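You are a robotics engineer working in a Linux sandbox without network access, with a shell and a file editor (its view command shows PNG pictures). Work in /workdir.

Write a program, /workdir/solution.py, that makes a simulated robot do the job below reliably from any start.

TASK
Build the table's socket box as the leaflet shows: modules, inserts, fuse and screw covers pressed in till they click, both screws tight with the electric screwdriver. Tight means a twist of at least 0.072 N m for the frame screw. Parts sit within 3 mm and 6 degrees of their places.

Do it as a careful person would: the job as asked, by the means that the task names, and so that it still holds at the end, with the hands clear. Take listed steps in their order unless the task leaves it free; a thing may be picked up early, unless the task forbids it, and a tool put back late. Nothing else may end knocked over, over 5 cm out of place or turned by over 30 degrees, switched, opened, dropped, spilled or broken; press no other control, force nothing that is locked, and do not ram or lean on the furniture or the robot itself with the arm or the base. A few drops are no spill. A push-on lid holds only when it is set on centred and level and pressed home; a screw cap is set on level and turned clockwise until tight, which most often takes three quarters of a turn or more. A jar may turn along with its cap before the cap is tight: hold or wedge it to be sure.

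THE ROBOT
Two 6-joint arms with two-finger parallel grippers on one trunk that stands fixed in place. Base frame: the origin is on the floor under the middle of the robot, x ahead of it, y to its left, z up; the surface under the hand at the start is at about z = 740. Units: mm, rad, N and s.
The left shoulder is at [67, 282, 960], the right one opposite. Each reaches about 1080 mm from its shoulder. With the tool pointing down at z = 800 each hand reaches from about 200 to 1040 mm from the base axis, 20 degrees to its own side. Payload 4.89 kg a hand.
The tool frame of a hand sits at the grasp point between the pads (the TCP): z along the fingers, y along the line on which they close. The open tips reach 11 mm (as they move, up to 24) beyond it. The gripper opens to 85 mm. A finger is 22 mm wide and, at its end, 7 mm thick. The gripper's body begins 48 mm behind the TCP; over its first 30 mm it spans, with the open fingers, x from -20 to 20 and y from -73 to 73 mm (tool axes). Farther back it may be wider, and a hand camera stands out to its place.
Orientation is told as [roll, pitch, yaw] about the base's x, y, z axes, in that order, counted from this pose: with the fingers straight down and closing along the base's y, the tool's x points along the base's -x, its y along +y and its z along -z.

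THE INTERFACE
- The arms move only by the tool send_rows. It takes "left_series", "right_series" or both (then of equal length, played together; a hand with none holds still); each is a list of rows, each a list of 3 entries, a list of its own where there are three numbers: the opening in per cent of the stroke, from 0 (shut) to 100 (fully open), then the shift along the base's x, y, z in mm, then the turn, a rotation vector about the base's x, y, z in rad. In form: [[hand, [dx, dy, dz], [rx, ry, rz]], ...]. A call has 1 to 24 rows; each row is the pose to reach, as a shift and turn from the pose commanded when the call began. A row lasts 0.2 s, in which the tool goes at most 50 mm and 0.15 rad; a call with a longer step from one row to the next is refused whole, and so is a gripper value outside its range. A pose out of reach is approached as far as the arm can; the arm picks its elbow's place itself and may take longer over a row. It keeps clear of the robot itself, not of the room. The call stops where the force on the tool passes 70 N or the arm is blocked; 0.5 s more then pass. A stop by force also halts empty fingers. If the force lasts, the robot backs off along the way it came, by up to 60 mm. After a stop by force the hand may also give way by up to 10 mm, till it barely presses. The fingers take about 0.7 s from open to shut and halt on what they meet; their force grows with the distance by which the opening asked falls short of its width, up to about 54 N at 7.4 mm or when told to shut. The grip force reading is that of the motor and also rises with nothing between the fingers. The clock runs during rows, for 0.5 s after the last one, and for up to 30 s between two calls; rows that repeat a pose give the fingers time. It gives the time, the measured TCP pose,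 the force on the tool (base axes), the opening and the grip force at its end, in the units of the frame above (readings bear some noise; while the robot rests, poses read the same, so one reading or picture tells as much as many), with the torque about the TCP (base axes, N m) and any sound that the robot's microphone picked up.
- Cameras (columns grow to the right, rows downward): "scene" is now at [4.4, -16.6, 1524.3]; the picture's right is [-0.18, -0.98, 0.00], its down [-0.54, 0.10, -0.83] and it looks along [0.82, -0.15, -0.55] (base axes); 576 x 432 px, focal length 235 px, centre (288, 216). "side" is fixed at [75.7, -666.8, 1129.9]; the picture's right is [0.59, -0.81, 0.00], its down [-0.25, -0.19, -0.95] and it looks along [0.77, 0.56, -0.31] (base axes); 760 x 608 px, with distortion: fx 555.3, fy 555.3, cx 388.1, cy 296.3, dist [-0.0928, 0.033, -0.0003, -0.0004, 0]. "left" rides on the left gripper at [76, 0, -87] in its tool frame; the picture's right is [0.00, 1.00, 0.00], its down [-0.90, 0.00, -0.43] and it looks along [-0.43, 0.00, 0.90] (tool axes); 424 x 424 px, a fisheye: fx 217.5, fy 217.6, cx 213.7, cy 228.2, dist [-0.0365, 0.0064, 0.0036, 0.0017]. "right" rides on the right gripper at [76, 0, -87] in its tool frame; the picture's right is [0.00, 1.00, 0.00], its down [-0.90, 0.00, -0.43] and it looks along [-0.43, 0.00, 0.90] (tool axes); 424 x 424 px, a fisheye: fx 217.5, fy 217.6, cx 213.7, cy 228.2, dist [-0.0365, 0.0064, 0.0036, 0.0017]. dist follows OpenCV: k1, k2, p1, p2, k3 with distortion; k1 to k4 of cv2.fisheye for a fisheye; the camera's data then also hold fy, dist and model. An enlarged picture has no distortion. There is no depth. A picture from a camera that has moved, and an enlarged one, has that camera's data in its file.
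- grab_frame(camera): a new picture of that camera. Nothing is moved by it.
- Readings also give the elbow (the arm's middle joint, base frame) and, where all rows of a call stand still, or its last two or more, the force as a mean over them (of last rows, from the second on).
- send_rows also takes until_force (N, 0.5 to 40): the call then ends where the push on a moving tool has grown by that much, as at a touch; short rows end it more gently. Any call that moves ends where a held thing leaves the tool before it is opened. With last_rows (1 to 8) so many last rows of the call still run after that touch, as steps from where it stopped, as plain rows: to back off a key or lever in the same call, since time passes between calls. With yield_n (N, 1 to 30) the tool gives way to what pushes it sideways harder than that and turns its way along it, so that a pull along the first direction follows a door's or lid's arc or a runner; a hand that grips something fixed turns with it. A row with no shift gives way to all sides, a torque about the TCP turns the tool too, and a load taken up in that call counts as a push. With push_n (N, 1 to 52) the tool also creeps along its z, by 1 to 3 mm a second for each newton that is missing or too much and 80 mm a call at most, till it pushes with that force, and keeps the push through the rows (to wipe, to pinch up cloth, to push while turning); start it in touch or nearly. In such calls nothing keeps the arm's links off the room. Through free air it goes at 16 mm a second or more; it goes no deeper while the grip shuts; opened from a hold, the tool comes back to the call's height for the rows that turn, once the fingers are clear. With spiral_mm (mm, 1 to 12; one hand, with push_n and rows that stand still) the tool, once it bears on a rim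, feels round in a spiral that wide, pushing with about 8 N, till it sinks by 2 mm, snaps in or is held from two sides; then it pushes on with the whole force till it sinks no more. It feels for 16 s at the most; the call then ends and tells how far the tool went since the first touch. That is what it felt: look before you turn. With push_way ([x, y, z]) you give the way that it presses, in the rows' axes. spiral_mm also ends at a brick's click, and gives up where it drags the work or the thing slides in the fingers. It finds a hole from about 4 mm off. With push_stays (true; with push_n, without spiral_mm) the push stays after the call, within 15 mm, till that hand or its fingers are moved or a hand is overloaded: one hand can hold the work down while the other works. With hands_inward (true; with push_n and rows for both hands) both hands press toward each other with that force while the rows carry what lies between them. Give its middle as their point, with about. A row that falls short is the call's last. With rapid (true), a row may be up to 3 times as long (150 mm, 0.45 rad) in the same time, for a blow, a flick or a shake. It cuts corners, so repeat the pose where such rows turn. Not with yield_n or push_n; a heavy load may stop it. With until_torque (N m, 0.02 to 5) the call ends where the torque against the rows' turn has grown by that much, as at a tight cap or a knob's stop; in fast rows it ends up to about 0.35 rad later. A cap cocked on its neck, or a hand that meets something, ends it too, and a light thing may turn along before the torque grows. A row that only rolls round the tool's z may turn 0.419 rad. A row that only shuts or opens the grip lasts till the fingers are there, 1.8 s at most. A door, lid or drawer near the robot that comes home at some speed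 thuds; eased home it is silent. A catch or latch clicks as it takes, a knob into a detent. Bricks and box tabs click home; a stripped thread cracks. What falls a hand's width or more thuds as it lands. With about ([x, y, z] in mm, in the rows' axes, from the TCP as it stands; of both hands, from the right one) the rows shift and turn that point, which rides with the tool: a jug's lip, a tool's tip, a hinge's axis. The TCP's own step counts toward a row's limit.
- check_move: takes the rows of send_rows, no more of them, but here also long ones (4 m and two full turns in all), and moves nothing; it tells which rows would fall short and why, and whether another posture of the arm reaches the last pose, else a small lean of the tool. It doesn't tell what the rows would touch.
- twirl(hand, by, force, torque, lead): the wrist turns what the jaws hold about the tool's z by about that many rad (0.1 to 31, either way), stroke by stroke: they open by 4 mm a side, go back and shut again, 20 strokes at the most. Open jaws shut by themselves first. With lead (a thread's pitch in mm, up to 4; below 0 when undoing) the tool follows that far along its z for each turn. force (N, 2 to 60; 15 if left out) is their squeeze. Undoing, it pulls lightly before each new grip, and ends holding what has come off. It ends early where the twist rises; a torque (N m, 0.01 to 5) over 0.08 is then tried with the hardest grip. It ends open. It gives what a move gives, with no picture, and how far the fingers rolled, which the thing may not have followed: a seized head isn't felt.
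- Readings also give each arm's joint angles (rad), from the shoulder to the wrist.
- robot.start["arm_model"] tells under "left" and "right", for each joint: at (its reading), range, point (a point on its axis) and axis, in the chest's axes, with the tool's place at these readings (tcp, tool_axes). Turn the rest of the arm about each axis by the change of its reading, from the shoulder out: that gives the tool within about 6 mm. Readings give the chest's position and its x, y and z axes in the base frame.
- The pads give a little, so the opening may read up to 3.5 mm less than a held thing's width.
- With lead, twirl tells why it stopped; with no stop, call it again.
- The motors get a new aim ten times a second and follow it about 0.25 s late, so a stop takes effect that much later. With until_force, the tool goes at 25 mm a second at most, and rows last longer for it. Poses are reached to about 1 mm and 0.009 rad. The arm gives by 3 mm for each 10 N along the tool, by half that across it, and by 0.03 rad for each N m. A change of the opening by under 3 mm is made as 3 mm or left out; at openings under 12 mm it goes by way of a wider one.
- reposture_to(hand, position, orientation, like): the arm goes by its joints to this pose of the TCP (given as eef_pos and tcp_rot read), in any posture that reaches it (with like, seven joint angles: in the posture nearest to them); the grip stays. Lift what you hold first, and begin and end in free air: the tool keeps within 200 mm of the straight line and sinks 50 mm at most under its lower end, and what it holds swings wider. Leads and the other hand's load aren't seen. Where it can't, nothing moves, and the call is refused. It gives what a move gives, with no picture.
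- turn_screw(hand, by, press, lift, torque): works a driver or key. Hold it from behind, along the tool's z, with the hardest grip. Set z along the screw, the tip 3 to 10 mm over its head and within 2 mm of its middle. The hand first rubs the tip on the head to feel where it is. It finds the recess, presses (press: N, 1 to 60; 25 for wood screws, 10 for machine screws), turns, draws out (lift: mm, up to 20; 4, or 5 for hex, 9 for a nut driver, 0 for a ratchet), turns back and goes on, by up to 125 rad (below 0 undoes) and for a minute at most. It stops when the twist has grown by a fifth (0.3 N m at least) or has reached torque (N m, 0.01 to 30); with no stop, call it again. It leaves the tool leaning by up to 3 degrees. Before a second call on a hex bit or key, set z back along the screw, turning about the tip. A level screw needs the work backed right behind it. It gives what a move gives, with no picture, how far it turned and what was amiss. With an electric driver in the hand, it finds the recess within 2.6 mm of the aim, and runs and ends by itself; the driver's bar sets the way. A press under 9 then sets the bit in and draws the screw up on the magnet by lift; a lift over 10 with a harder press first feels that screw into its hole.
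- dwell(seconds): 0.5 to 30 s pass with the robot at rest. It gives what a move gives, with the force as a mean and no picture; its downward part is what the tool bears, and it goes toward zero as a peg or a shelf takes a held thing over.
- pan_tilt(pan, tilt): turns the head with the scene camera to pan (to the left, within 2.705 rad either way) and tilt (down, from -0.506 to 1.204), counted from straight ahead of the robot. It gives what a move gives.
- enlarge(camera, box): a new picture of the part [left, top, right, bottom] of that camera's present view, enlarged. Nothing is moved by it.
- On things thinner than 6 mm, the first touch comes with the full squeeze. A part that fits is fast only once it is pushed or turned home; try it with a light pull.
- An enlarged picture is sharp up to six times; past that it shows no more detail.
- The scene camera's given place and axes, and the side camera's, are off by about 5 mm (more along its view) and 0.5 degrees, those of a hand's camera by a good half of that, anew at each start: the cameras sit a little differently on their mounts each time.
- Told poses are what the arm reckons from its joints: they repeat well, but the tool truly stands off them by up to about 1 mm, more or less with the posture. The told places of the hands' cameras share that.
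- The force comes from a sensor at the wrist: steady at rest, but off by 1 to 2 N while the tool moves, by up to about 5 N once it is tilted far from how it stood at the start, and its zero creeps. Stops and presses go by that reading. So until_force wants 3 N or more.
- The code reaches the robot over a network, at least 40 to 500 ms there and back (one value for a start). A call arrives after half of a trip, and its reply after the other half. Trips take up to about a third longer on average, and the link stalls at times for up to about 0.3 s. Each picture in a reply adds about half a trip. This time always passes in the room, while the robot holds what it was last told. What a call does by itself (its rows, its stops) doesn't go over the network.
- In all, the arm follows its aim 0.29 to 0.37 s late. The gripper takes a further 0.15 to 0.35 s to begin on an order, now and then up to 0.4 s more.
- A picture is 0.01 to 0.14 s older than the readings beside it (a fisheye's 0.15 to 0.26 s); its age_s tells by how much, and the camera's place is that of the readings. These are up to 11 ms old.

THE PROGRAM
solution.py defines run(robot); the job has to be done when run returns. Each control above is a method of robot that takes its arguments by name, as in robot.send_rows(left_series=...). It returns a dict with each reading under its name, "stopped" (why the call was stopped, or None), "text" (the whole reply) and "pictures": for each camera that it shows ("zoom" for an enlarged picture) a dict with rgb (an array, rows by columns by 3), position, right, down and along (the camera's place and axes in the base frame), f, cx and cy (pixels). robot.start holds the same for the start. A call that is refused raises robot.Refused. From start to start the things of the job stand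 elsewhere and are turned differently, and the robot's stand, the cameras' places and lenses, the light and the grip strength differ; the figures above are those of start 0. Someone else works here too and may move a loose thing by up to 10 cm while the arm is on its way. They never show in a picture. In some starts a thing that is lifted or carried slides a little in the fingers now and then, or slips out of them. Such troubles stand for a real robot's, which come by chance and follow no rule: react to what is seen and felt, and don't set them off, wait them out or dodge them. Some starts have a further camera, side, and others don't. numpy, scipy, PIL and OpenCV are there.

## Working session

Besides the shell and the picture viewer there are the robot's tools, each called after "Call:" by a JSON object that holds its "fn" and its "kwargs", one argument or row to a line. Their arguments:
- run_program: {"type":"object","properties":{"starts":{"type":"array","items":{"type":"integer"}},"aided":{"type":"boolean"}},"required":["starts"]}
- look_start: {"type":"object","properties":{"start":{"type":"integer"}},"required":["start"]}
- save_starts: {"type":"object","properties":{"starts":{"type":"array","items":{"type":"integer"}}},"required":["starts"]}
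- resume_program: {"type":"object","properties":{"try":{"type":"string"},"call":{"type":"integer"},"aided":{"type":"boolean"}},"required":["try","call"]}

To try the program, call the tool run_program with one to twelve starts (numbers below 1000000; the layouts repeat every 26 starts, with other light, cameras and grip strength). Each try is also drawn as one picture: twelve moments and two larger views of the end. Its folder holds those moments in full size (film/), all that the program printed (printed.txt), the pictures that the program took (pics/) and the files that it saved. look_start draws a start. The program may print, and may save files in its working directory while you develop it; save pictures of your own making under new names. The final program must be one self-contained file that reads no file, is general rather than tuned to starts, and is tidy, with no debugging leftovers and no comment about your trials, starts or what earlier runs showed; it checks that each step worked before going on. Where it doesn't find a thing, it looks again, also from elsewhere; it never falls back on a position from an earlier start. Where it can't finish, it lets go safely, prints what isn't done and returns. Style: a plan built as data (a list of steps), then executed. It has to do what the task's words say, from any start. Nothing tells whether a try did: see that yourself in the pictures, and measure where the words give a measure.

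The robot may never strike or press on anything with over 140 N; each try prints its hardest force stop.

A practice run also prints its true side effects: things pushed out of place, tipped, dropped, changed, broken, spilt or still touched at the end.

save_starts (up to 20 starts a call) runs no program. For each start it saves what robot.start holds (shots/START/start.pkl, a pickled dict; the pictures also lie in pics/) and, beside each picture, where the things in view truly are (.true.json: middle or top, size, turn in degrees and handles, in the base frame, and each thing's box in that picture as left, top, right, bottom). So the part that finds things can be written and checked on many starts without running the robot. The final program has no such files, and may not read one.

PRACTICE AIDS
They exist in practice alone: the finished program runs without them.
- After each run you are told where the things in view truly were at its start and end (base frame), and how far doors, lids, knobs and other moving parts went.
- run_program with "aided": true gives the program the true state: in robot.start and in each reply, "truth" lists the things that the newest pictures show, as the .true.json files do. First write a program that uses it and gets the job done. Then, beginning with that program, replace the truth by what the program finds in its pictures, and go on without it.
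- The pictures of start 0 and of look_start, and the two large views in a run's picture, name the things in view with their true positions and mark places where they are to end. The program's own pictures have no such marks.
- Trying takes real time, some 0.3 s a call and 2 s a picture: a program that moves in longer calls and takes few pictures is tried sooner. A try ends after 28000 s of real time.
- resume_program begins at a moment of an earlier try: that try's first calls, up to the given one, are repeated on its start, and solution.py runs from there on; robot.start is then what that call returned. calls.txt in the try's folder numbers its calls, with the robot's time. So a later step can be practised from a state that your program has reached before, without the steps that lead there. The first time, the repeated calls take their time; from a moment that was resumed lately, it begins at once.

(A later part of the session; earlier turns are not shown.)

Call:
{"fn": "run_program", "kwargs": {
  "starts": [74,75,76,77,78,79,80,81,82,83,84,85],
  "aided": true
}}

```text
start 74: the program ran to its end; ended at 871 s after 414 calls; force stops 0; side effects: tbox blue on the floor; picture: runs/072_start74/film.png
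truly, at the start (base frame, mm): socket box housing middle [880.0, 50.0, 760.0], turned -90.0 degrees; power inlet middle [965.0, -113.0, 753.0], turned 168.0 degrees; cable grommet middle [696.0, 9.0, 753.0], turned -170.0 degrees; trim frame middle [764.0, 17.0, 745.0], turned 90.0 degrees; switch module middle [917.0, 472.0, 763.0], turned 134.0 degrees; mains module middle [769.0, 294.0, 762.0], turned -157.0 degrees; mains module middle [955.0, 237.0, 762.0], turned 134.0 degrees; charger module middle [707.0, 379.0, 762.0], turned -134.0 degrees; grey jack carrier middle [768.0, 457.0, 762.0], turned 123.0 degrees; beige jack carrier middle [1081.0, 414.0, 762.0], turned 15.0 degrees; blue network insert middle [903.0, -427.0, 747.0], turned 180.0 degrees; yellow network insert middle [728.0, -225.0, 747.0], turned -97.0 degrees; purple video insert middle [903.0, -370.0, 747.0], turned -165.0 degrees; green audio insert middle [1000.0, -344.0, 747.0], turned 51.0 degrees; fuse carrier middle [945.0, -34.0, 746.0], turned 94.0 degrees; screw cover middle [777.0, -425.0, 745.0], turned 46.0 degrees
truly, at the end (base frame, mm): socket box housing middle [880.0, 50.0, 760.0], turned -90.0 degrees; power inlet middle [880.0, 223.0, 767.0], turned 90.0 degrees; cable grommet middle [880.0, -124.0, 767.0], turned -90.0 degrees; trim frame middle [764.0, 17.0, 745.0], turned 90.0 degrees; switch module middle [880.0, 172.0, 771.0], turned -90.0 degrees; mains module middle [880.0, 123.0, 770.0], turned 90.0 degrees; mains module middle [880.0, 74.0, 770.0], turned 90.0 degrees; charger module middle [880.0, 25.0, 770.0], turned -90.0 degrees; grey jack carrier middle [768.0, 457.0, 762.0], turned 123.0 degrees; beige jack carrier middle [1081.0, 414.0, 762.0],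 turned 15.0 degrees; blue network insert middle [534.0, 418.0, 8.0], turned -42.0 degrees; yellow network insert middle [728.0, -225.0, 747.0], turned -97.0 degrees; purple video insert middle [903.0, -370.0, 747.0], turned -165.0 degrees; green audio insert middle [1000.0, -344.0, 747.0], turned 51.0 degrees; fuse carrier middle [945.0, -34.0, 746.0], turned 94.0 degrees; screw cover middle [777.0, -425.0, 745.0], turned 46.0 degrees
fit carrier the grey carrier: the left arm did not get through (stopped in row 8 (left hand): the held thing left the tool; the commanded pose is now the measured one)
fit carrier the grey carrier: the fingers did not get down beside the blue insert
fit carrier the grey carrier: the fingers did not get down beside the blue insert
fit carrier the grey carrier: the fingers did not get down beside the blue insert
FAILED at 7 fit carrier the grey carrier

start 75: the program ran to its end; ended at 2132 s after 1012 calls; force stops 0; side effects: none; picture: runs/072_start75/film.png
truly, at the start (base frame, mm): socket box housing middle [805.0, 134.0, 760.0], turned -82.0 degrees; power inlet middle [809.0, -388.0, 753.0], turned 102.0 degrees; cable grommet middle [636.0, -95.0, 753.0], turned -40.0 degrees; trim frame middle [710.0, 100.0, 745.0], turned -90.0 degrees; switch module middle [859.0, 493.0, 763.0], turned -50.0 degrees; mains module middle [640.0, 358.0, 762.0], turned -171.0 degrees; mains module middle [889.0, 382.0, 762.0], turned -172.0 degrees; charger module middle [916.0, 163.0, 762.0], turned 49.0 degrees; grey jack carrier middle [643.0, 453.0, 762.0], turned -156.0 degrees; beige jack carrier middle [679.0, 572.0, 762.0], turned 108.0 degrees; blue network insert middle [682.0, -337.0, 747.0], turned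 -52.0 degrees; yellow network insert middle [894.0, 32.0, 747.0], turned 108.0 degrees; purple video insert middle [712.0, -262.0, 747.0], turned 60.0 degrees; green audio insert middle [662.0, -166.0, 747.0], turned -110.0 degrees; fuse carrier middle [957.0, -9.0, 746.0], turned -160.0 degrees; frame screw middle [657.0, 95.0, 744.0], turned 2.0 degrees
truly, at the end (base frame, mm): socket box housing middle [800.0, 135.0, 760.0], turned -82.0 degrees; power inlet middle [775.0, 307.0, 767.0], turned 99.0 degrees; cable grommet middle [825.0, -36.0, 767.0], turned -82.0 degrees; trim frame middle [801.0, 135.0, 785.0], turned 98.0 degrees; switch module middle [782.0, 256.0, 771.0], turned -82.0 degrees; mains module middle [789.0, 208.0, 770.0], turned 98.0 degrees; mains module middle [796.0, 159.0, 770.0], turned 98.0 degrees; charger module middle [803.0, 111.0, 770.0], turned -82.0 degrees; grey jack carrier middle [811.0, 62.0, 770.0], turned -82.0 degrees; beige jack carrier middle [818.0, 14.0, 770.0], turned -82.0 degrees; blue network insert middle [809.0, 73.0, 782.0], turned -81.0 degrees; yellow network insert middle [812.0, 52.0, 782.0], turned -82.0 degrees; purple video insert middle [816.0, 24.0, 782.0], turned 101.0 degrees; green audio insert middle [819.0, 4.0, 782.0], turned -82.0 degrees; fuse carrier middle [784.0, 245.0, 784.0], turned -123.0 degrees; frame screw middle [822.0, -18.0, 785.0], turned 120.0 degrees
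fit in the grommet: the grommet is not where it was
fit in the cover 2: the cover 2 does not go in
ALL DONE

start 76: the program ran to its end; ended at 2258 s after 1050 calls; force stops 0; side effects: none; picture: runs/072_start76/film.png
truly, at the start (base frame, mm): socket box housing middle [826.0, 80.0, 760.0], turned -88.0 degrees; power inlet middle [836.0, -399.0, 753.0], turned -37.0 degrees; cable grommet middle [944.0, -47.0, 753.0], turned -149.0 degrees; trim frame middle [721.0, 146.0, 745.0], turned -81.0 degrees; switch module middle [908.0, 436.0, 763.0], turned 11.0 degrees; mains module middle [696.0, 431.0, 762.0], turned 8.0 degrees; mains module middle [928.0, 162.0, 762.0], turned 57.0 degrees; charger module middle [797.0, 445.0, 762.0], turned -110.0 degrees; grey jack carrier middle [909.0, 304.0, 762.0], turned -92.0 degrees; beige jack carrier middle [944.0, 369.0, 762.0], turned 176.0 degrees; blue network insert middle [724.0, -392.0, 747.0], turned 82.0 degrees; yellow network insert middle [912.0, -283.0, 747.0], turned 12.0 degrees; purple video insert middle [640.0, -114.0, 747.0], turned -165.0 degrees; green audio insert middle [707.0, -232.0, 747.0], turned -34.0 degrees; fuse carrier middle [742.0, -71.0, 746.0], turned -51.0 degrees; frame screw middle [643.0, -35.0, 743.0], turned -128.0 degrees
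truly, at the end (base frame, mm): socket box housing middle [827.0, 79.0, 760.0], turned -88.0 degrees; power inlet middle [821.0, 253.0, 767.0], turned 92.0 degrees; cable grommet middle [833.0, -94.0, 767.0], turned -88.0 degrees; trim frame middle [827.0, 80.0, 785.0], turned -88.0 degrees; switch module middle [822.0, 202.0, 771.0], turned -88.0 degrees; mains module middle [824.0, 153.0, 770.0], turned -88.0 degrees; mains module middle [826.0, 104.0, 770.0], turned 92.0 degrees; charger module middle [828.0, 55.0, 770.0], turned 92.0 degrees; grey jack carrier middle [829.0, 6.0, 770.0], turned -88.0 degrees; beige jack carrier middle [831.0, -43.0, 770.0], turned -88.0 degrees; blue network insert middle [829.0, 16.0, 782.0], turned -88.0 degrees; yellow network insert middle [830.0, -5.0, 782.0], turned -88.0 degrees; purple video insert middle [831.0, -33.0, 782.0], turned 91.0 degrees; green audio insert middle [831.0, -54.0, 782.0], turned -87.0 degrees; fuse carrier middle [823.0, 191.0, 784.0], turned -148.0 degrees; frame screw middle [832.0, -76.0, 785.0], turned 74.0 degrees
fit in the switch: the switch is not where it was
fit carrier the grey carrier: the right arm did not get through (stopped in row 8 (right hand): the held thing left the tool; the commanded pose is now the measured one)
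fit carrier the beige carrier: the left arm did not get through (stopped in row 7 (left hand): the held thing left the tool; the commanded pose is now the measured one)
ALL DONE

start 77: the program ran to its end; ended at 1993 s after 963 calls; force stops 0; side effects: none; picture: runs/072_start77/film.png
truly, at the start (base frame, mm): socket box housing middle [884.0, -76.0, 760.0], turned -93.0 degrees; power inlet middle [717.0, -25.0, 753.0], turned 130.0 degrees; cable grommet middle [811.0, -430.0, 753.0], turned -57.0 degrees; trim frame middle [789.0, -30.0, 745.0], turned -87.0 degrees; switch module middle [974.0, 291.0, 763.0], turned 116.0 degrees; mains module middle [774.0, 206.0, 762.0], turned -27.0 degrees; mains module middle [877.0, 321.0, 762.0], turned -72.0 degrees; charger module middle [875.0, 183.0, 762.0], turned 156.0 degrees; grey jack carrier middle [717.0, 379.0, 762.0], turned -66.0 degrees; beige jack carrier middle [984.0, -136.0, 762.0], turned -132.0 degrees; blue network insert middle [743.0, -284.0, 747.0], turned 70.0 degrees; yellow network insert middle [935.0, -357.0, 747.0], turned -64.0 degrees; purple video insert middle [682.0, -80.0, 747.0], turned -102.0 degrees; green audio insert middle [707.0, -577.0, 747.0], turned 72.0 degrees; fuse carrier middle [889.0, -466.0, 746.0], turned 171.0 degrees; frame screw middle [711.0, -137.0, 744.0], turned 149.0 degrees
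truly, at the end (base frame, mm): socket box housing middle [887.0, -76.0, 760.0], turned -93.0 degrees; power inlet middle [895.0, 97.0, 767.0], turned 88.0 degrees; cable grommet middle [879.0, -249.0, 767.0], turned -92.0 degrees; trim frame middle [887.0, -76.0, 785.0], turned 88.0 degrees; switch module middle [892.0, 46.0, 771.0], turned -92.0 degrees; mains module middle [890.0, -3.0, 770.0], turned -93.0 degrees; mains module middle [888.0, -52.0, 770.0], turned -93.0 degrees; charger module middle [886.0, -101.0, 770.0], turned -92.0 degrees; grey jack carrier middle [884.0, -149.0, 770.0], turned -92.0 degrees; beige jack carrier middle [882.0, -198.0, 770.0], turned -93.0 degrees; blue network insert middle [884.0, -139.0, 782.0], turned -92.0 degrees; yellow network insert middle [883.0, -160.0, 782.0], turned -93.0 degrees; purple video insert middle [882.0, -188.0, 782.0], turned -90.0 degrees; green audio insert middle [881.0, -209.0, 782.0], turned -91.0 degrees; fuse carrier middle [892.0, 35.0, 784.0], turned -133.0 degrees; frame screw middle [894.0, 79.0, 785.0], turned 58.0 degrees
fit in the inlet: the inlet is not where it was
fit in the cover 2: the right arm did not get through (stopped in row 4 (right hand): the force on the tool changed by as much as was asked; the commanded pose now lies on the row's line, as far along as the tool got)
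ALL DONE

start 78: the program ran to its end; ended at 1554 s after 778 calls; force stops 0; side effects: none; picture: runs/072_start78/film.png
truly, at the start (base frame, mm): socket box housing middle [987.0, -77.0, 760.0], turned -95.0 degrees; power inlet middle [835.0, -59.0, 753.0], turned -32.0 degrees; cable grommet middle [756.0, -573.0, 753.0], turned 95.0 degrees; trim frame middle [739.0, -15.0, 745.0], turned 94.0 degrees; switch module middle [884.0, 390.0, 763.0], turned 163.0 degrees; mains module middle [977.0, 240.0, 762.0], turned -78.0 degrees; mains module middle [743.0, 226.0, 762.0], turned 15.0 degrees; charger module middle [861.0, 144.0, 762.0], turned -120.0 degrees; grey jack carrier middle [883.0, 301.0, 762.0], turned 140.0 degrees; beige jack carrier middle [831.0, 57.0, 762.0], turned -72.0 degrees; blue network insert middle [721.0, -269.0, 747.0], turned 81.0 degrees; yellow network insert middle [763.0, -361.0, 747.0], turned 108.0 degrees; purple video insert middle [852.0, -436.0, 747.0], turned -57.0 degrees; green audio insert middle [732.0, -472.0, 747.0], turned -11.0 degrees; fuse carrier middle [738.0, -308.0, 746.0], turned -164.0 degrees; frame screw middle [933.0, -551.0, 743.0], turned 106.0 degrees
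truly, at the end (base frame, mm): socket box housing middle [831.0, -88.0, 760.0], turned -84.0 degrees; power inlet middle [812.0, 85.0, 767.0], turned 96.0 degrees; cable grommet middle [849.0, -260.0, 767.0], turned -83.0 degrees; trim frame middle [871.0, 22.0, 765.0], turned 107.0 degrees; switch module middle [817.0, 34.0, 771.0], turned -84.0 degrees; mains module middle [828.0, -63.0, 770.0], turned -84.0 degrees; mains module middle [823.0, -15.0, 770.0], turned -84.0 degrees; charger module middle [833.0, -112.0, 770.0], turned -84.0 degrees; grey jack carrier middle [839.0, -161.0, 770.0], turned -84.0 degrees; beige jack carrier middle [844.0, -209.0, 770.0], turned -84.0 degrees; blue network insert middle [837.0, -150.0, 782.0], turned -84.0 degrees; yellow network insert middle [840.0, -171.0, 782.0], turned -84.0 degrees; purple video insert middle [843.0, -199.0, 782.0], turned 96.0 degrees; green audio insert middle [845.0, -220.0, 782.0], turned -83.0 degrees; fuse carrier middle [818.0, 23.0, 784.0], turned -158.0 degrees; frame screw middle [933.0, -551.0, 743.0], turned 106.0 degrees
fit in the frame: the left arm did not get through (stopped in row 8 (left hand): the held thing left the tool; the commanded pose is now the measured one)
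fit in the frame: the frame is not in sight
fit in the frame: the frame is not in sight
fit in the frame: the frame is not in sight
FAILED at 14 fit in the frame

start 79: the program ran to its end; ended at 1925 s after 914 calls; force stops 0; side effects: none; picture: runs/072_start79/film.png
truly, at the start (base frame, mm): socket box housing middle [838.0, 114.0, 760.0], turned -73.0 degrees; power inlet middle [759.0, -202.0, 753.0], turned 50.0 degrees; cable grommet middle [769.0, -131.0, 753.0], turned 24.0 degrees; trim frame middle [709.0, 85.0, 745.0], turned -90.0 degrees; switch module middle [763.0, 510.0, 763.0], turned 108.0 degrees; mains module middle [659.0, 315.0, 762.0], turned 109.0 degrees; mains module middle [671.0, 445.0, 762.0], turned -25.0 degrees; charger module middle [996.0, 367.0, 762.0], turned -53.0 degrees; grey jack carrier middle [862.0, 379.0, 762.0], turned -30.0 degrees; beige jack carrier middle [767.0, 409.0, 762.0], turned 137.0 degrees; blue network insert middle [973.0, 6.0, 747.0], turned 124.0 degrees; yellow network insert middle [749.0, -269.0, 747.0], turned -126.0 degrees; purple video insert middle [723.0, -143.0, 747.0], turned -74.0 degrees; green audio insert middle [647.0, 62.0, 747.0], turned 107.0 degrees; fuse carrier middle [806.0, -379.0, 746.0], turned 56.0 degrees; frame screw middle [849.0, -93.0, 744.0], turned -140.0 degrees
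truly, at the end (base frame, mm): socket box housing middle [837.0, 114.0, 760.0], turned -73.0 degrees; power inlet middle [787.0, 280.0, 767.0], turned 107.0 degrees; cable grommet middle [888.0, -52.0, 767.0], turned -73.0 degrees; trim frame middle [837.0, 114.0, 785.0], turned -73.0 degrees; switch module middle [802.0, 231.0, 771.0], turned -73.0 degrees; mains module middle [830.0, 137.0, 770.0], turned 107.0 degrees; mains module middle [816.0, 184.0, 770.0], turned -73.0 degrees; charger module middle [845.0, 90.0, 770.0], turned -73.0 degrees; grey jack carrier middle [859.0, 43.0, 770.0], turned -73.0 degrees; beige jack carrier middle [873.0, -3.0, 770.0], turned -73.0 degrees; blue network insert middle [856.0, 53.0, 782.0], turned 109.0 degrees; yellow network insert middle [862.0, 33.0, 782.0], turned 106.0 degrees; purple video insert middle [870.0, 7.0, 782.0], turned -71.0 degrees; green audio insert middle [876.0, -13.0, 782.0], turned -73.0 degrees; fuse carrier middle [805.0, 220.0, 784.0], turned -147.0 degrees; frame screw middle [792.0, 262.0, 785.0], turned 71.0 degrees
fit in the cover 1: the cover 1 is not where it was
ALL DONE

start 80: the program ran to its end; ended at 2132 s after 923 calls; force stops 0; side effects: none; picture: runs/072_start80/film.png
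truly, at the start (base frame, mm): socket box housing middle [809.0, -59.0, 760.0], turned -87.0 degrees; power inlet middle [946.0, -172.0, 753.0], turned 34.0 degrees; cable grommet middle [816.0, -545.0, 753.0], turned 95.0 degrees; trim frame middle [710.0, -100.0, 745.0], turned -90.0 degrees; switch module middle [726.0, 185.0, 763.0], turned -118.0 degrees; mains module middle [962.0, 56.0, 762.0], turned -17.0 degrees; mains module middle [793.0, 338.0, 762.0], turned 81.0 degrees; charger module middle [1004.0, 316.0, 762.0], turned -125.0 degrees; grey jack carrier middle [800.0, 234.0, 762.0], turned 92.0 degrees; beige jack carrier middle [952.0, -23.0, 762.0], turned -5.0 degrees; blue network insert middle [658.0, -595.0, 747.0], turned -86.0 degrees; yellow network insert middle [652.0, -146.0, 747.0], turned 46.0 degrees; purple video insert middle [653.0, -259.0, 747.0], turned 77.0 degrees; green audio insert middle [707.0, -419.0, 747.0], turned 54.0 degrees; fuse carrier middle [805.0, -494.0, 746.0], turned -163.0 degrees; frame screw middle [645.0, -45.0, 744.0], turned 137.0 degrees
truly, at the end (base frame, mm): socket box housing middle [809.0, -59.0, 760.0], turned -87.0 degrees; power inlet middle [799.0, 114.0, 767.0], turned 93.0 degrees; cable grommet middle [819.0, -232.0, 767.0], turned -87.0 degrees; trim frame middle [809.0, -59.0, 785.0], turned -87.0 degrees; switch module middle [802.0, 63.0, 771.0], turned -87.0 degrees; mains module middle [805.0, 14.0, 770.0], turned -87.0 degrees; mains module middle [808.0, -35.0, 770.0], turned -87.0 degrees; charger module middle [810.0, -84.0, 770.0], turned 93.0 degrees; grey jack carrier middle [813.0, -133.0, 770.0], turned -87.0 degrees; beige jack carrier middle [816.0, -182.0, 770.0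], turned -87.0 degrees; blue network insert middle [813.0, -122.0, 782.0], turned 94.0 degrees; yellow network insert middle [814.0, -143.0, 782.0], turned -87.0 degrees; purple video insert middle [816.0, -171.0, 782.0], turned -88.0 degrees; green audio insert middle [817.0, -192.0, 782.0], turned -85.0 degrees; fuse carrier middle [803.0, 52.0, 785.0], turned 179.0 degrees; frame screw middle [800.0, 95.0, 785.0], turned 48.0 degrees
fit carrier the beige carrier: the purple insert does not go in
ALL DONE

start 81: the program ran to its end; ended at 1847 s after 945 calls; force stops 0; side effects: none; picture: runs/072_start81/film.png
truly, at the start (base frame, mm): socket box housing middle [865.0, 67.0, 760.0], turned 86.0 degrees; power inlet middle [690.0, -316.0, 753.0], turned 99.0 degrees; cable grommet middle [985.0, 26.0, 753.0], turned 126.0 degrees; trim frame middle [715.0, 81.0, 745.0], turned -88.0 degrees; switch module middle [811.0, 404.0, 763.0], turned -111.0 degrees; mains module middle [670.0, 369.0, 762.0], turned 57.0 degrees; mains module middle [774.0, 576.0, 762.0], turned 11.0 degrees; charger module middle [826.0, 322.0, 762.0], turned 136.0 degrees; grey jack carrier middle [953.0, 323.0, 762.0], turned 33.0 degrees; beige jack carrier middle [1043.0, 446.0, 762.0], turned -47.0 degrees; blue network insert middle [929.0, -354.0, 747.0], turned 39.0 degrees; yellow network insert middle [933.0, -297.0, 747.0], turned 155.0 degrees; purple video insert middle [732.0, -137.0, 747.0], turned 151.0 degrees; green audio insert middle [787.0, -41.0, 747.0], turned 177.0 degrees; fuse carrier middle [652.0, -88.0, 746.0], turned -141.0 degrees; screw cover middle [676.0, -413.0, 745.0], turned 156.0 degrees
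truly, at the end (base frame, mm): socket box housing middle [863.0, 68.0, 760.0], turned 86.0 degrees; power inlet middle [851.0, -106.0, 767.0], turned -94.0 degrees; cable grommet middle [876.0, 241.0, 767.0], turned 85.0 degrees; trim frame middle [863.0, 67.0, 785.0], turned -94.0 degrees; switch module middle [854.0, -55.0, 772.0], turned 86.0 degrees; mains module middle [858.0, -6.0, 770.0], turned 86.0 degrees; mains module middle [861.0, 43.0, 770.0], turned -94.0 degrees; charger module middle [865.0, 92.0, 770.0], turned 86.0 degrees; grey jack carrier middle [868.0, 141.0, 770.0], turned 86.0 degrees; beige jack carrier middle [872.0, 190.0, 770.0], turned 86.0 degrees; blue network insert middle [868.0, 130.0, 782.0], turned 86.0 degrees; yellow network insert middle [869.0, 151.0, 782.0], turned 86.0 degrees; purple video insert middle [871.0, 179.0, 782.0], turned 85.0 degrees; green audio insert middle [873.0, 200.0, 782.0], turned 84.0 degrees; fuse carrier middle [855.0, -44.0, 785.0], turned 160.0 degrees; screw cover middle [852.0, -87.0, 796.0], turned -112.0 degrees
ALL DONE

start 82: the program ran to its end; ended at 1916 s after 904 calls; force stops 0; side effects: none; picture: runs/072_start82/film.png
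truly, at the start (base frame, mm): socket box housing middle [831.0, -35.0, 760.0], turned -89.0 degrees; power inlet middle [713.0, -422.0, 753.0], turned 106.0 degrees; cable grommet middle [1006.0, -28.0, 753.0], turned -12.0 degrees; trim frame middle [702.0, 71.0, 745.0], turned -82.0 degrees; switch module middle [950.0, 147.0, 763.0], turned -178.0 degrees; mains module middle [775.0, 350.0, 762.0], turned 153.0 degrees; mains module middle [906.0, 387.0, 762.0], turned -160.0 degrees; charger module middle [986.0, 373.0, 762.0], turned -88.0 degrees; grey jack carrier middle [857.0, 206.0, 762.0], turned 28.0 degrees; beige jack carrier middle [969.0, 241.0, 762.0], turned -8.0 degrees; blue network insert middle [734.0, -493.0, 747.0], turned 10.0 degrees; yellow network insert middle [664.0, -450.0, 747.0], turned 174.0 degrees; purple video insert middle [888.0, -422.0, 747.0], turned 175.0 degrees; green audio insert middle [767.0, -425.0, 747.0], turned -169.0 degrees; fuse carrier middle [652.0, -293.0, 746.0], turned 151.0 degrees; frame screw middle [897.0, -124.0, 744.0], turned 178.0 degrees
truly, at the end (base frame, mm): socket box housing middle [830.0, -34.0, 760.0], turned -89.0 degrees; power inlet middle [826.0, 139.0, 767.0], turned 91.0 degrees; cable grommet middle [834.0, -208.0, 767.0], turned -89.0 degrees; trim frame middle [830.0, -34.0, 785.0], turned -88.0 degrees; switch module middle [827.0, 88.0, 771.0], turned -89.0 degrees; mains module middle [828.0, 39.0, 770.0], turned 91.0 degrees; mains module middle [829.0, -10.0, 770.0], turned 91.0 degrees; charger module middle [831.0, -59.0, 770.0], turned -89.0 degrees; grey jack carrier middle [832.0, -108.0, 770.0], turned -88.0 degrees; beige jack carrier middle [833.0, -157.0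, 770.0], turned -88.0 degrees; blue network insert middle [831.0, -97.0, 782.0], turned 92.0 degrees; yellow network insert middle [832.0, -118.0, 782.0], turned -89.0 degrees; purple video insert middle [832.0, -146.0, 782.0], turned 93.0 degrees; green audio insert middle [833.0, -167.0, 782.0], turned -89.0 degrees; fuse carrier middle [827.0, 77.0, 784.0], turned -149.0 degrees; frame screw middle [826.0, 121.0, 785.0], turned -146.0 degrees
fit carrier the beige carrier: the fingers did not get down to the purple insert
ALL DONE

start 83: the program ran to its end; ended at 1762 s after 873 calls; force stops 0; side effects: none; picture: runs/072_start83/film.png
truly, at the start (base frame, mm): socket box housing middle [811.0, -48.0, 760.0], turned -96.0 degrees; power inlet middle [736.0, -331.0, 753.0], turned 111.0 degrees; cable grommet middle [926.0, -140.0, 753.0], turned -71.0 degrees; trim frame middle [701.0, -32.0, 745.0], turned -88.0 degrees; switch module middle [910.0, 160.0, 763.0], turned 161.0 degrees; mains module middle [932.0, 29.0, 762.0], turned 122.0 degrees; mains module middle [808.0, 285.0, 762.0], turned -163.0 degrees; charger module middle [749.0, 421.0, 762.0], turned 76.0 degrees; grey jack carrier middle [707.0, 285.0, 762.0], turned 101.0 degrees; beige jack carrier middle [982.0, 314.0, 762.0], turned -47.0 degrees; blue network insert middle [888.0, -188.0, 747.0], turned 123.0 degrees; yellow network insert middle [707.0, -276.0, 747.0], turned -119.0 degrees; purple video insert middle [659.0, -292.0, 747.0], turned 28.0 degrees; green audio insert middle [774.0, -560.0, 747.0], turned 161.0 degrees; fuse carrier middle [757.0, -512.0, 746.0], turned -59.0 degrees; frame screw middle [691.0, -440.0, 744.0], turned 167.0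 degrees
truly, at the end (base frame, mm): socket box housing middle [811.0, -48.0, 760.0], turned -96.0 degrees; power inlet middle [830.0, 125.0, 767.0], turned 84.0 degrees; cable grommet middle [793.0, -220.0, 767.0], turned -96.0 degrees; trim frame middle [811.0, -48.0, 785.0], turned -96.0 degrees; switch module middle [825.0, 74.0, 771.0], turned -96.0 degrees; mains module middle [819.0, 25.0, 770.0], turned 84.0 degrees; mains module middle [814.0, -24.0, 770.0], turned 84.0 degrees; charger module middle [809.0, -72.0, 770.0], turned 84.0 degrees; grey jack carrier middle [803.0, -121.0, 770.0], turned -96.0 degrees; beige jack carrier middle [798.0, -170.0, 770.0], turned -96.0 degrees; blue network insert middle [805.0, -111.0, 782.0], turned -96.0 degrees; yellow network insert middle [802.0, -132.0, 782.0], turned -95.0 degrees; purple video insert middle [799.0, -159.0, 782.0], turned 84.0 degrees; green audio insert middle [797.0, -180.0, 782.0], turned -96.0 degrees; fuse carrier middle [824.0, 63.0, 784.0], turned -156.0 degrees; frame screw middle [795.0, -202.0, 785.0], turned 88.0 degrees
ALL DONE

start 84: the program ran to its end; ended at 1966 s after 898 calls; force stops 0; side effects: none; picture: runs/072_start84/film.png
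truly, at the start (base frame, mm): socket box housing middle [796.0, 59.0, 760.0], turned -94.0 degrees; power inlet middle [922.0, -59.0, 753.0], turned 177.0 degrees; cable grommet middle [709.0, -197.0, 753.0], turned -30.0 degrees; trim frame middle [710.0, 50.0, 745.0], turned -90.0 degrees; switch module middle [854.0, 348.0, 763.0], turned -163.0 degrees; mains module middle [669.0, 453.0, 762.0], turned 22.0 degrees; mains module middle [919.0, 504.0, 762.0], turned -17.0 degrees; charger module middle [888.0, 236.0, 762.0], turned 167.0 degrees; grey jack carrier middle [756.0, 309.0, 762.0], turned 27.0 degrees; beige jack carrier middle [751.0, 417.0, 762.0], turned -163.0 degrees; blue network insert middle [657.0, -360.0, 747.0], turned 164.0 degrees; yellow network insert middle [653.0, 29.0, 747.0], turned 171.0 degrees; purple video insert middle [746.0, -362.0, 747.0], turned 128.0 degrees; green audio insert middle [909.0, -5.0, 747.0], turned -148.0 degrees; fuse carrier middle [729.0, -267.0, 746.0], turned 6.0 degrees; frame screw middle [655.0, -110.0, 744.0], turned -58.0 degrees
truly, at the end (base frame, mm): socket box housing middle [794.0, 59.0, 760.0], turned -93.0 degrees; power inlet middle [803.0, 232.0, 767.0], turned 87.0 degrees; cable grommet middle [785.0, -114.0, 767.0], turned -94.0 degrees; trim frame middle [794.0, 59.0, 785.0], turned 87.0 degrees; switch module middle [801.0, 181.0, 771.0], turned -93.0 degrees; mains module middle [798.0, 132.0, 770.0], turned -93.0 degrees; mains module middle [796.0, 83.0, 770.0], turned -93.0 degrees; charger module middle [793.0, 35.0, 770.0], turned 87.0 degrees; grey jack carrier middle [790.0, -14.0, 770.0], turned -93.0 degrees; beige jack carrier middle [788.0, -63.0, 770.0], turned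 -93.0 degrees; blue network insert middle [791.0, -4.0, 782.0], turned 88.0 degrees; yellow network insert middle [790.0, -25.0, 782.0], turned -93.0 degrees; purple video insert middle [788.0, -53.0, 782.0], turned -91.0 degrees; green audio insert middle [787.0, -74.0, 782.0], turned -91.0 degrees; fuse carrier middle [800.0, 170.0, 784.0], turned -168.0 degrees; frame screw middle [786.0, -96.0, 785.0], turned 69.0 degrees
put in the screw 2: the screw 2 did not come down on the table
ALL DONE

start 85: the program ran to its end; ended at 1804 s after 898 calls; force stops 0; side effects: none; picture: runs/072_start85/film.png
truly, at the start (base frame, mm): socket box housing middle [797.0, -79.0, 760.0], turned -88.0 degrees; power inlet middle [697.0, -376.0, 753.0], turned 156.0 degrees; cable grommet middle [914.0, -336.0, 753.0], turned -57.0 degrees; trim frame middle [684.0, -103.0, 745.0], turned 95.0 degrees; switch module middle [905.0, 184.0, 763.0], turned 35.0 degrees; mains module middle [800.0, 305.0, 762.0], turned 14.0 degrees; mains module middle [923.0, 326.0, 762.0], turned 16.0 degrees; charger module middle [935.0, 97.0, 762.0], turned -63.0 degrees; grey jack carrier middle [725.0, 309.0, 762.0], turned -108.0 degrees; beige jack carrier middle [698.0, 152.0, 762.0], turned -161.0 degrees; blue network insert middle [861.0, -565.0, 747.0], turned 145.0 degrees; yellow network insert middle [877.0, -414.0, 747.0], turned 51.0 degrees; purple video insert middle [718.0, -522.0, 747.0], turned 17.0 degrees; green audio insert middle [918.0, -202.0, 747.0], turned 69.0 degrees; fuse carrier middle [769.0, -463.0, 746.0], turned 77.0 degrees; screw cover middle [761.0, -337.0, 745.0], turned 128.0 degrees
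truly, at the end (base frame, mm): socket box housing middle [794.0, -82.0, 760.0], turned -89.0 degrees; power inlet middle [792.0, 91.0, 767.0], turned 91.0 degrees; cable grommet middle [797.0, -255.0, 767.0], turned -89.0 degrees; trim frame middle [794.0, -82.0, 785.0], turned 91.0 degrees; switch module middle [792.0, 40.0, 771.0], turned -90.0 degrees; mains module middle [794.0, -58.0, 770.0], turned -89.0 degrees; mains module middle [793.0, -9.0, 770.0], turned -89.0 degrees; charger module middle [794.0, -107.0, 770.0], turned -89.0 degrees; grey jack carrier middle [795.0, -156.0, 770.0], turned -89.0 degrees; beige jack carrier middle [796.0, -205.0, 770.0], turned -90.0 degrees; blue network insert middle [795.0, -145.0, 782.0], turned 91.0 degrees; yellow network insert middle [795.0, -166.0, 782.0], turned -89.0 degrees; purple video insert middle [796.0, -194.0, 782.0], turned -89.0 degrees; green audio insert middle [796.0, -215.0, 782.0], turned -92.0 degrees; fuse carrier middle [792.0, 29.0, 784.0], turned -75.0 degrees; screw cover middle [792.0, 73.0, 797.0], turned -138.0 degrees
fit in the switch: the switch is not where it was
ALL DONE
```

```bash
cd /workdir; grep -n 'ck ' runs/072_start74/trace.txt | tail -3; awk '/ck .* 7 fit carrier/{f=1} f' runs/072_start74/trace.txt | grep -v '^      [lr] n.*F\[[-0-2. ]*\] w[0-9.]* *$' | cut -c1-200 | head -90
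```

```text
228:ck 193 6 fit in the charger
260:ck 217 7 fit carrier the grey carrier
424:ck 414 end
ck 217 7 fit carrier the grey carrier
  #32 inspect grey carrier 0.82 lead 5.0 [ 0.6 -0.7 -0.6] true-est [ 0.1 -0.4  0.6] tilt 0/0
      r n2 d[ 24.7   1.3 -25.1] at [ 885.4 -423.4  817.9] err [ 0.33 -0.17  0.36] [-5.  2.  1.] F[-0. -0.  0.] w0.0 {'until_force': 9}  
  #33 inspect blue insert 0.94 lead 4.3 [-0.5  0.8  0.1] true-est [ 0.4 -0.3 -0.6] tilt 90/90
blue insert: r w17 0>0 c4.2 via [ 782. -232.] z0
      r n4 d[  5.2  -1.  -44.2] at [ 902.9 -426.8  786. ] err [ 0.31 -0.13  0.23] [ 2. -5.  3.] F[-0. -0.  0.] w24.9 {'until_force': 9}  
  #34 confirm blue insert 0.93 [-0.1  0.2  0.2]
      r n10 d[  0.   0. -13.] at [ 903.1 -427.   772.6] err [ 0.46 -0.45 -0.37] [ 2.  1. -3.] F[-0. -0.  0.] w24.9 {'until_force': 4}  
  take: touched None floor 8.5 force [-0. -0.  0.]
  take: width 16.7 force [-0. -0.  0.] seat [ 0.5  0.4 -0.2]
      r n2 d[ -1.2   1.7 -12. ] at [ 781.8 -231.7  783.1] err [-0.2   0.3   0.33] [ 1.  1. -3.] F[-0. -0.  0.] w16.7 {'until_force': 9}  
  #35 held 0.87 [ 0.  -0.   0.1] 0.0 true-est [0.2 0.7 0.3] tilt 90/90
      r n18 d[  0.   0. -20.] at [ 781.9 -231.6  772.8] err [-0.04  0.33  9.9 ] [ 1.  3. -3.] F[-1. -0.  1.] w16.7 {'until_force': 4.0} stopped in row 12 (right hand): the force on the tool changed by
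  set down True -0.1
      r n2 d[  1.1  -4.2 -12.2] at [ 786.4 -250.1  817.1] err [-0.07 -0.37 -0.44] [ 2. -3.  2.] F[-1.  0. -0.] w24.9 {'until_force': 9}  
  #36 inspect blue insert 0.94 lead 5.0 [ 0.2  0.3 -0.5] true-est [-0.   0.3 -0. ] tilt 90/90
blue insert: l w17 60>-30 c2.5
      l n18 d[ 306.  -622.5 -208.8] at [ 765.  -173.2  841.2] err [-1.04 -0.66  0.11] [ 2.  4. -3.] F[-1.  2. -3.] w24.9   
      l n4 d[ 16.4 -33.  -58.4] at [ 782.6 -205.9  782.4] err [ 0.31 -0.29 -0.31] [-6.  2.  2.] F[-1.  3. -2.] w24.9 {'until_force': 9}  
  #37 confirm blue insert 0.88 [-0.1 -0.5  0. ]
      l n2 d[-0.3 -0.5  0.1] at [ 782.6 -205.9  782.5] err [ 0.53  0.22 -0.27] [-8. -1. -5.] F[-1.  3. -3.] w24.9   
      l n20 d[  0.    0.  -27.2] at [ 782.6 -205.8  761.4] err [0.44 0.28 5.83] [-6. -1. -5.] F[-1.  3. -2.] w24.9 {'until_force': 4} stopped in row 18 (left hand): the force on the tool changed by as
      l n11 d[-0.4 -0.3 -5.8] at [ 782.5 -205.9  761.5] err [0.34 0.18 5.93] [ 3. -1.  3.] F[-2.  2. -1.] w24.9 {'until_force': 4} stopped in row 5 (left hand): the force on the tool changed by as muc
  take: touched -0.2 floor 0.8 force [-2.  2. -1.]
      l n2 d[-0.4 -0.2  0.7] at [ 781.7 -206.6  762.4] err [-0.37 -0.48  0.22] [ 1. -1.  2.] F[-1.  2. -3.] w24.9   
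  take: width 16.7 force [-1.  2. -2.] seat [ 0.3 -0.3 -0.6]
      l n3 d[ 0.  0. 10.] at [ 781.7 -206.6  771.9] err [-0.12 -0.19 -0.16] [ 0. -0.  1.] F[-1.  2. -3.] w16.7   
      l n8 d[-51.8 176.    0. ] at [766.3 454.9 841.8] err [ 2.25 -4.81 -0.22] [-14.   7.  21.] F[ 0.  2. -1.] w0.0  stopped in row 8 (left hand): the held thing left the tool; the commanded pose is n
      r n2 d[0. 0. 0.] at [ 460.1 -450.  1049.8] err [ 0.03  0.07 -0.23] [0. 0. 3.] F[-0. -1. -0.] w24.9   ['heard: thud']
found blue insert 0.64 [ 651. -520.  753.]
  #38 inspect grey carrier 0.89 lead 5.0 [ 0.1 -0.4 -1. ] true-est [ 0.7 -0.7  1. ] tilt 0/1
  #39 inspect blue insert 0.57 lead 0.7 [ 1.2  5.4 -0. ] 
      r n2 d[ -4.   -1.5 -10.8] at [ 651.5 -525.4  818.9] err [-0.12 -0.26 -0.44] [3. 2. 2.] F[-0.  0.  0.] w85.1 {'until_force': 9}  
      r n2 d[ -0.3   0.3 -10.7] at [ 646.3 -519.8  819.3] err [ 0.07  0.55 -0.04] [-3.  4.  1.] F[-0. -0.  0.] w85.1 {'until_force': 9}  
      r n2 d[  0.3   0.2 -10.7] at [ 650.7 -514.8  819.3] err [-0.32  0.17 -0.04] [-0.  4. -1.] F[-0. -1.  0.] w85.1 {'until_force': 9}  
      r n2 d[  0.1  -0.1 -10.8] at [ 656.6 -520.   819.6] err [ 0.2  -0.25  0.26] [2. 0. 0.] F[-0. -1.  0.] w85.1 {'until_force': 9}  
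  #40 round blue insert 0.33 lead 0.0 [-30.9  -0.6   0.2] 
shove blue insert right [80.  0.  0.] cost -2.65
      r n3 d[ -0.5   0.  -31.9] at [ 624.8 -520.3  797.6] err [-0.57 -0.25 -0.48] [-2.  5.  0.] F[-0. -1.  0.] w0.0 {'until_force': 9}  
      r n20 d[  0.    0.  -29.6] at [ 625.  -520.4  768.8] err [-0.28 -0.3   0.43] [-2.  3.  0.] F[-0. -1.  0.] w0.0 {'until_force': 4}  
      r n8 d[  0.    0.1 -10.4] at [ 625.2 -520.3  758. ] err [-0.08 -0.2  -0.  ] [-2.  4.  0.] F[-0. -1.  0.] w0.0 {'until_force': 4}  
  #44 inspect grey carrier 0.81 lead 5.0 [ 0.3  0.1 -0.5] true-est [ 0.6 -0.8  0.5] tilt 0/0
  #45 inspect blue insert 0.58 lead 0.1 [ 1.   0.2 -0. ] 
      r n2 d[ -3.9  -1.5 -10.8] at [ 652.  -523.6  819.6] err [ 0.36 -0.14  0.26] [0. 0. 0.] F[-1. -0.  0.] w85.1 {'until_force': 9}  
      r n2 d[ -0.2   0.3 -10.7] at [ 646.1 -518.1  819.4] err [-0.16  0.58  0.06] [-3.  2. -3.] F[-0. -0.  0.] w85.1 {'until_force': 9}  
      r n2 d[  0.3   0.2 -10.6] at [ 650.9 -512.6  819.3] err [-0.14  0.69 -0.04] [-2.  3.  1.] F[-0. -1.  0.] w85.1 {'until_force': 9}  
      r n2 d[  0.2  -0.2 -10.7] at [ 656.5 -518.5  819.3] err [ 0.07 -0.42 -0.04] [4. 0. 5.] F[-0. -1.  0.] w85.1 {'until_force': 9}  
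  #46 round blue insert 0.34 lead 0.0 [-25.3  29.6  -5.3] 
shove blue insert right [80.  0.  0.] cost -2.59
      r n3 d[ -0.6  -0.  -31.8] at [ 625.3 -518.4  798.1] err [-0.08 -0.02  0.02] [ 0.  5. -2.] F[-0. -1.  0.] w0.0 {'until_force': 9}  
      r n20 d[  0.    0.  -29.6] at [ 625.6 -518.1  768.5] err [0.23 0.28 0.04] [ 0.  4. -2.] F[-0. -1.  0.] w0.0 {'until_force': 4}  
      r n8 d[ -0.   -0.  -10.4] at [ 625.5 -518.5  757.9] err [ 0.13 -0.12 -0.19] [-0. -5. -2.] F[-0. -0. -0.] w0.0 {'until_force': 4}  
  #50 inspect grey carrier 0.89 lead 5.0 [ 0.9  0.3 -0.8] true-est [ 0.4 -1.   0.8] tilt 0/1
  #51 inspect blue insert 0.58 lead 0.8 [ 1.3 -2.5  0.1] 
      r n2 d[ -4.   -1.4 -10.6] at [ 651.2 -519.3  819.6] err [-0.23 -0.08  0.26] [-2. -5. -0.] F[-0.  0.  0.] w85.1 {'until_force': 9}  
      r n2 d[ -0.2   0.3 -10.8] at [ 645.6 -514.6  819.8] err [-0.44 -0.16  0.46] [ 4. -0.  3.] F[-0. -0.  0.] w85.1 {'until_force': 9}  
      r n2 d[  0.2   0.3 -10.7] at [ 651.  -509.2  819.3] err [ 0.17 -0.15 -0.04] [ 2. -5.  0.] F[ 0. -1.  0.] w85.1 {'until_force': 9}  
      r n2 d[  0.3  -0.2 -10.6] at [ 656.2 -513.7  819.2] err [-0.01  0.14 -0.14] [-2.  0.  2.] F[-0. -1.  1.] w85.1 {'until_force': 9}  
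  #52 round blue insert 0.31 lead 0.2 [-32.   -1.7   0.1] 
shove blue insert right [80.  0.  0.] cost -2.65
      r n3 d[ -0.6  -0.  -31.9] at [ 624.6 -514.   798.8] err [-0.37  0.14  0.72] [-4.  2. -2.] F[-0. -0.  0.] w0.0 {'until_force': 9}  
      r n20 d[  0.    0.  -29.6] at [ 625.2 -514.1  768.7] err [0.29 0.01 0.13] [-3.  2. -2.] F[-0. -0.  1.] w0.0 {'until_force': 4}  
      r n8 d[ -0.   -0.  -10.4] at [ 625.2 -513.9  758.1] err [ 0.29  0.21 -0.1 ] [-3.  2. -2.] F[-0. -0.  0.] w0.0 {'until_force': 4}  
ck 414 end
```

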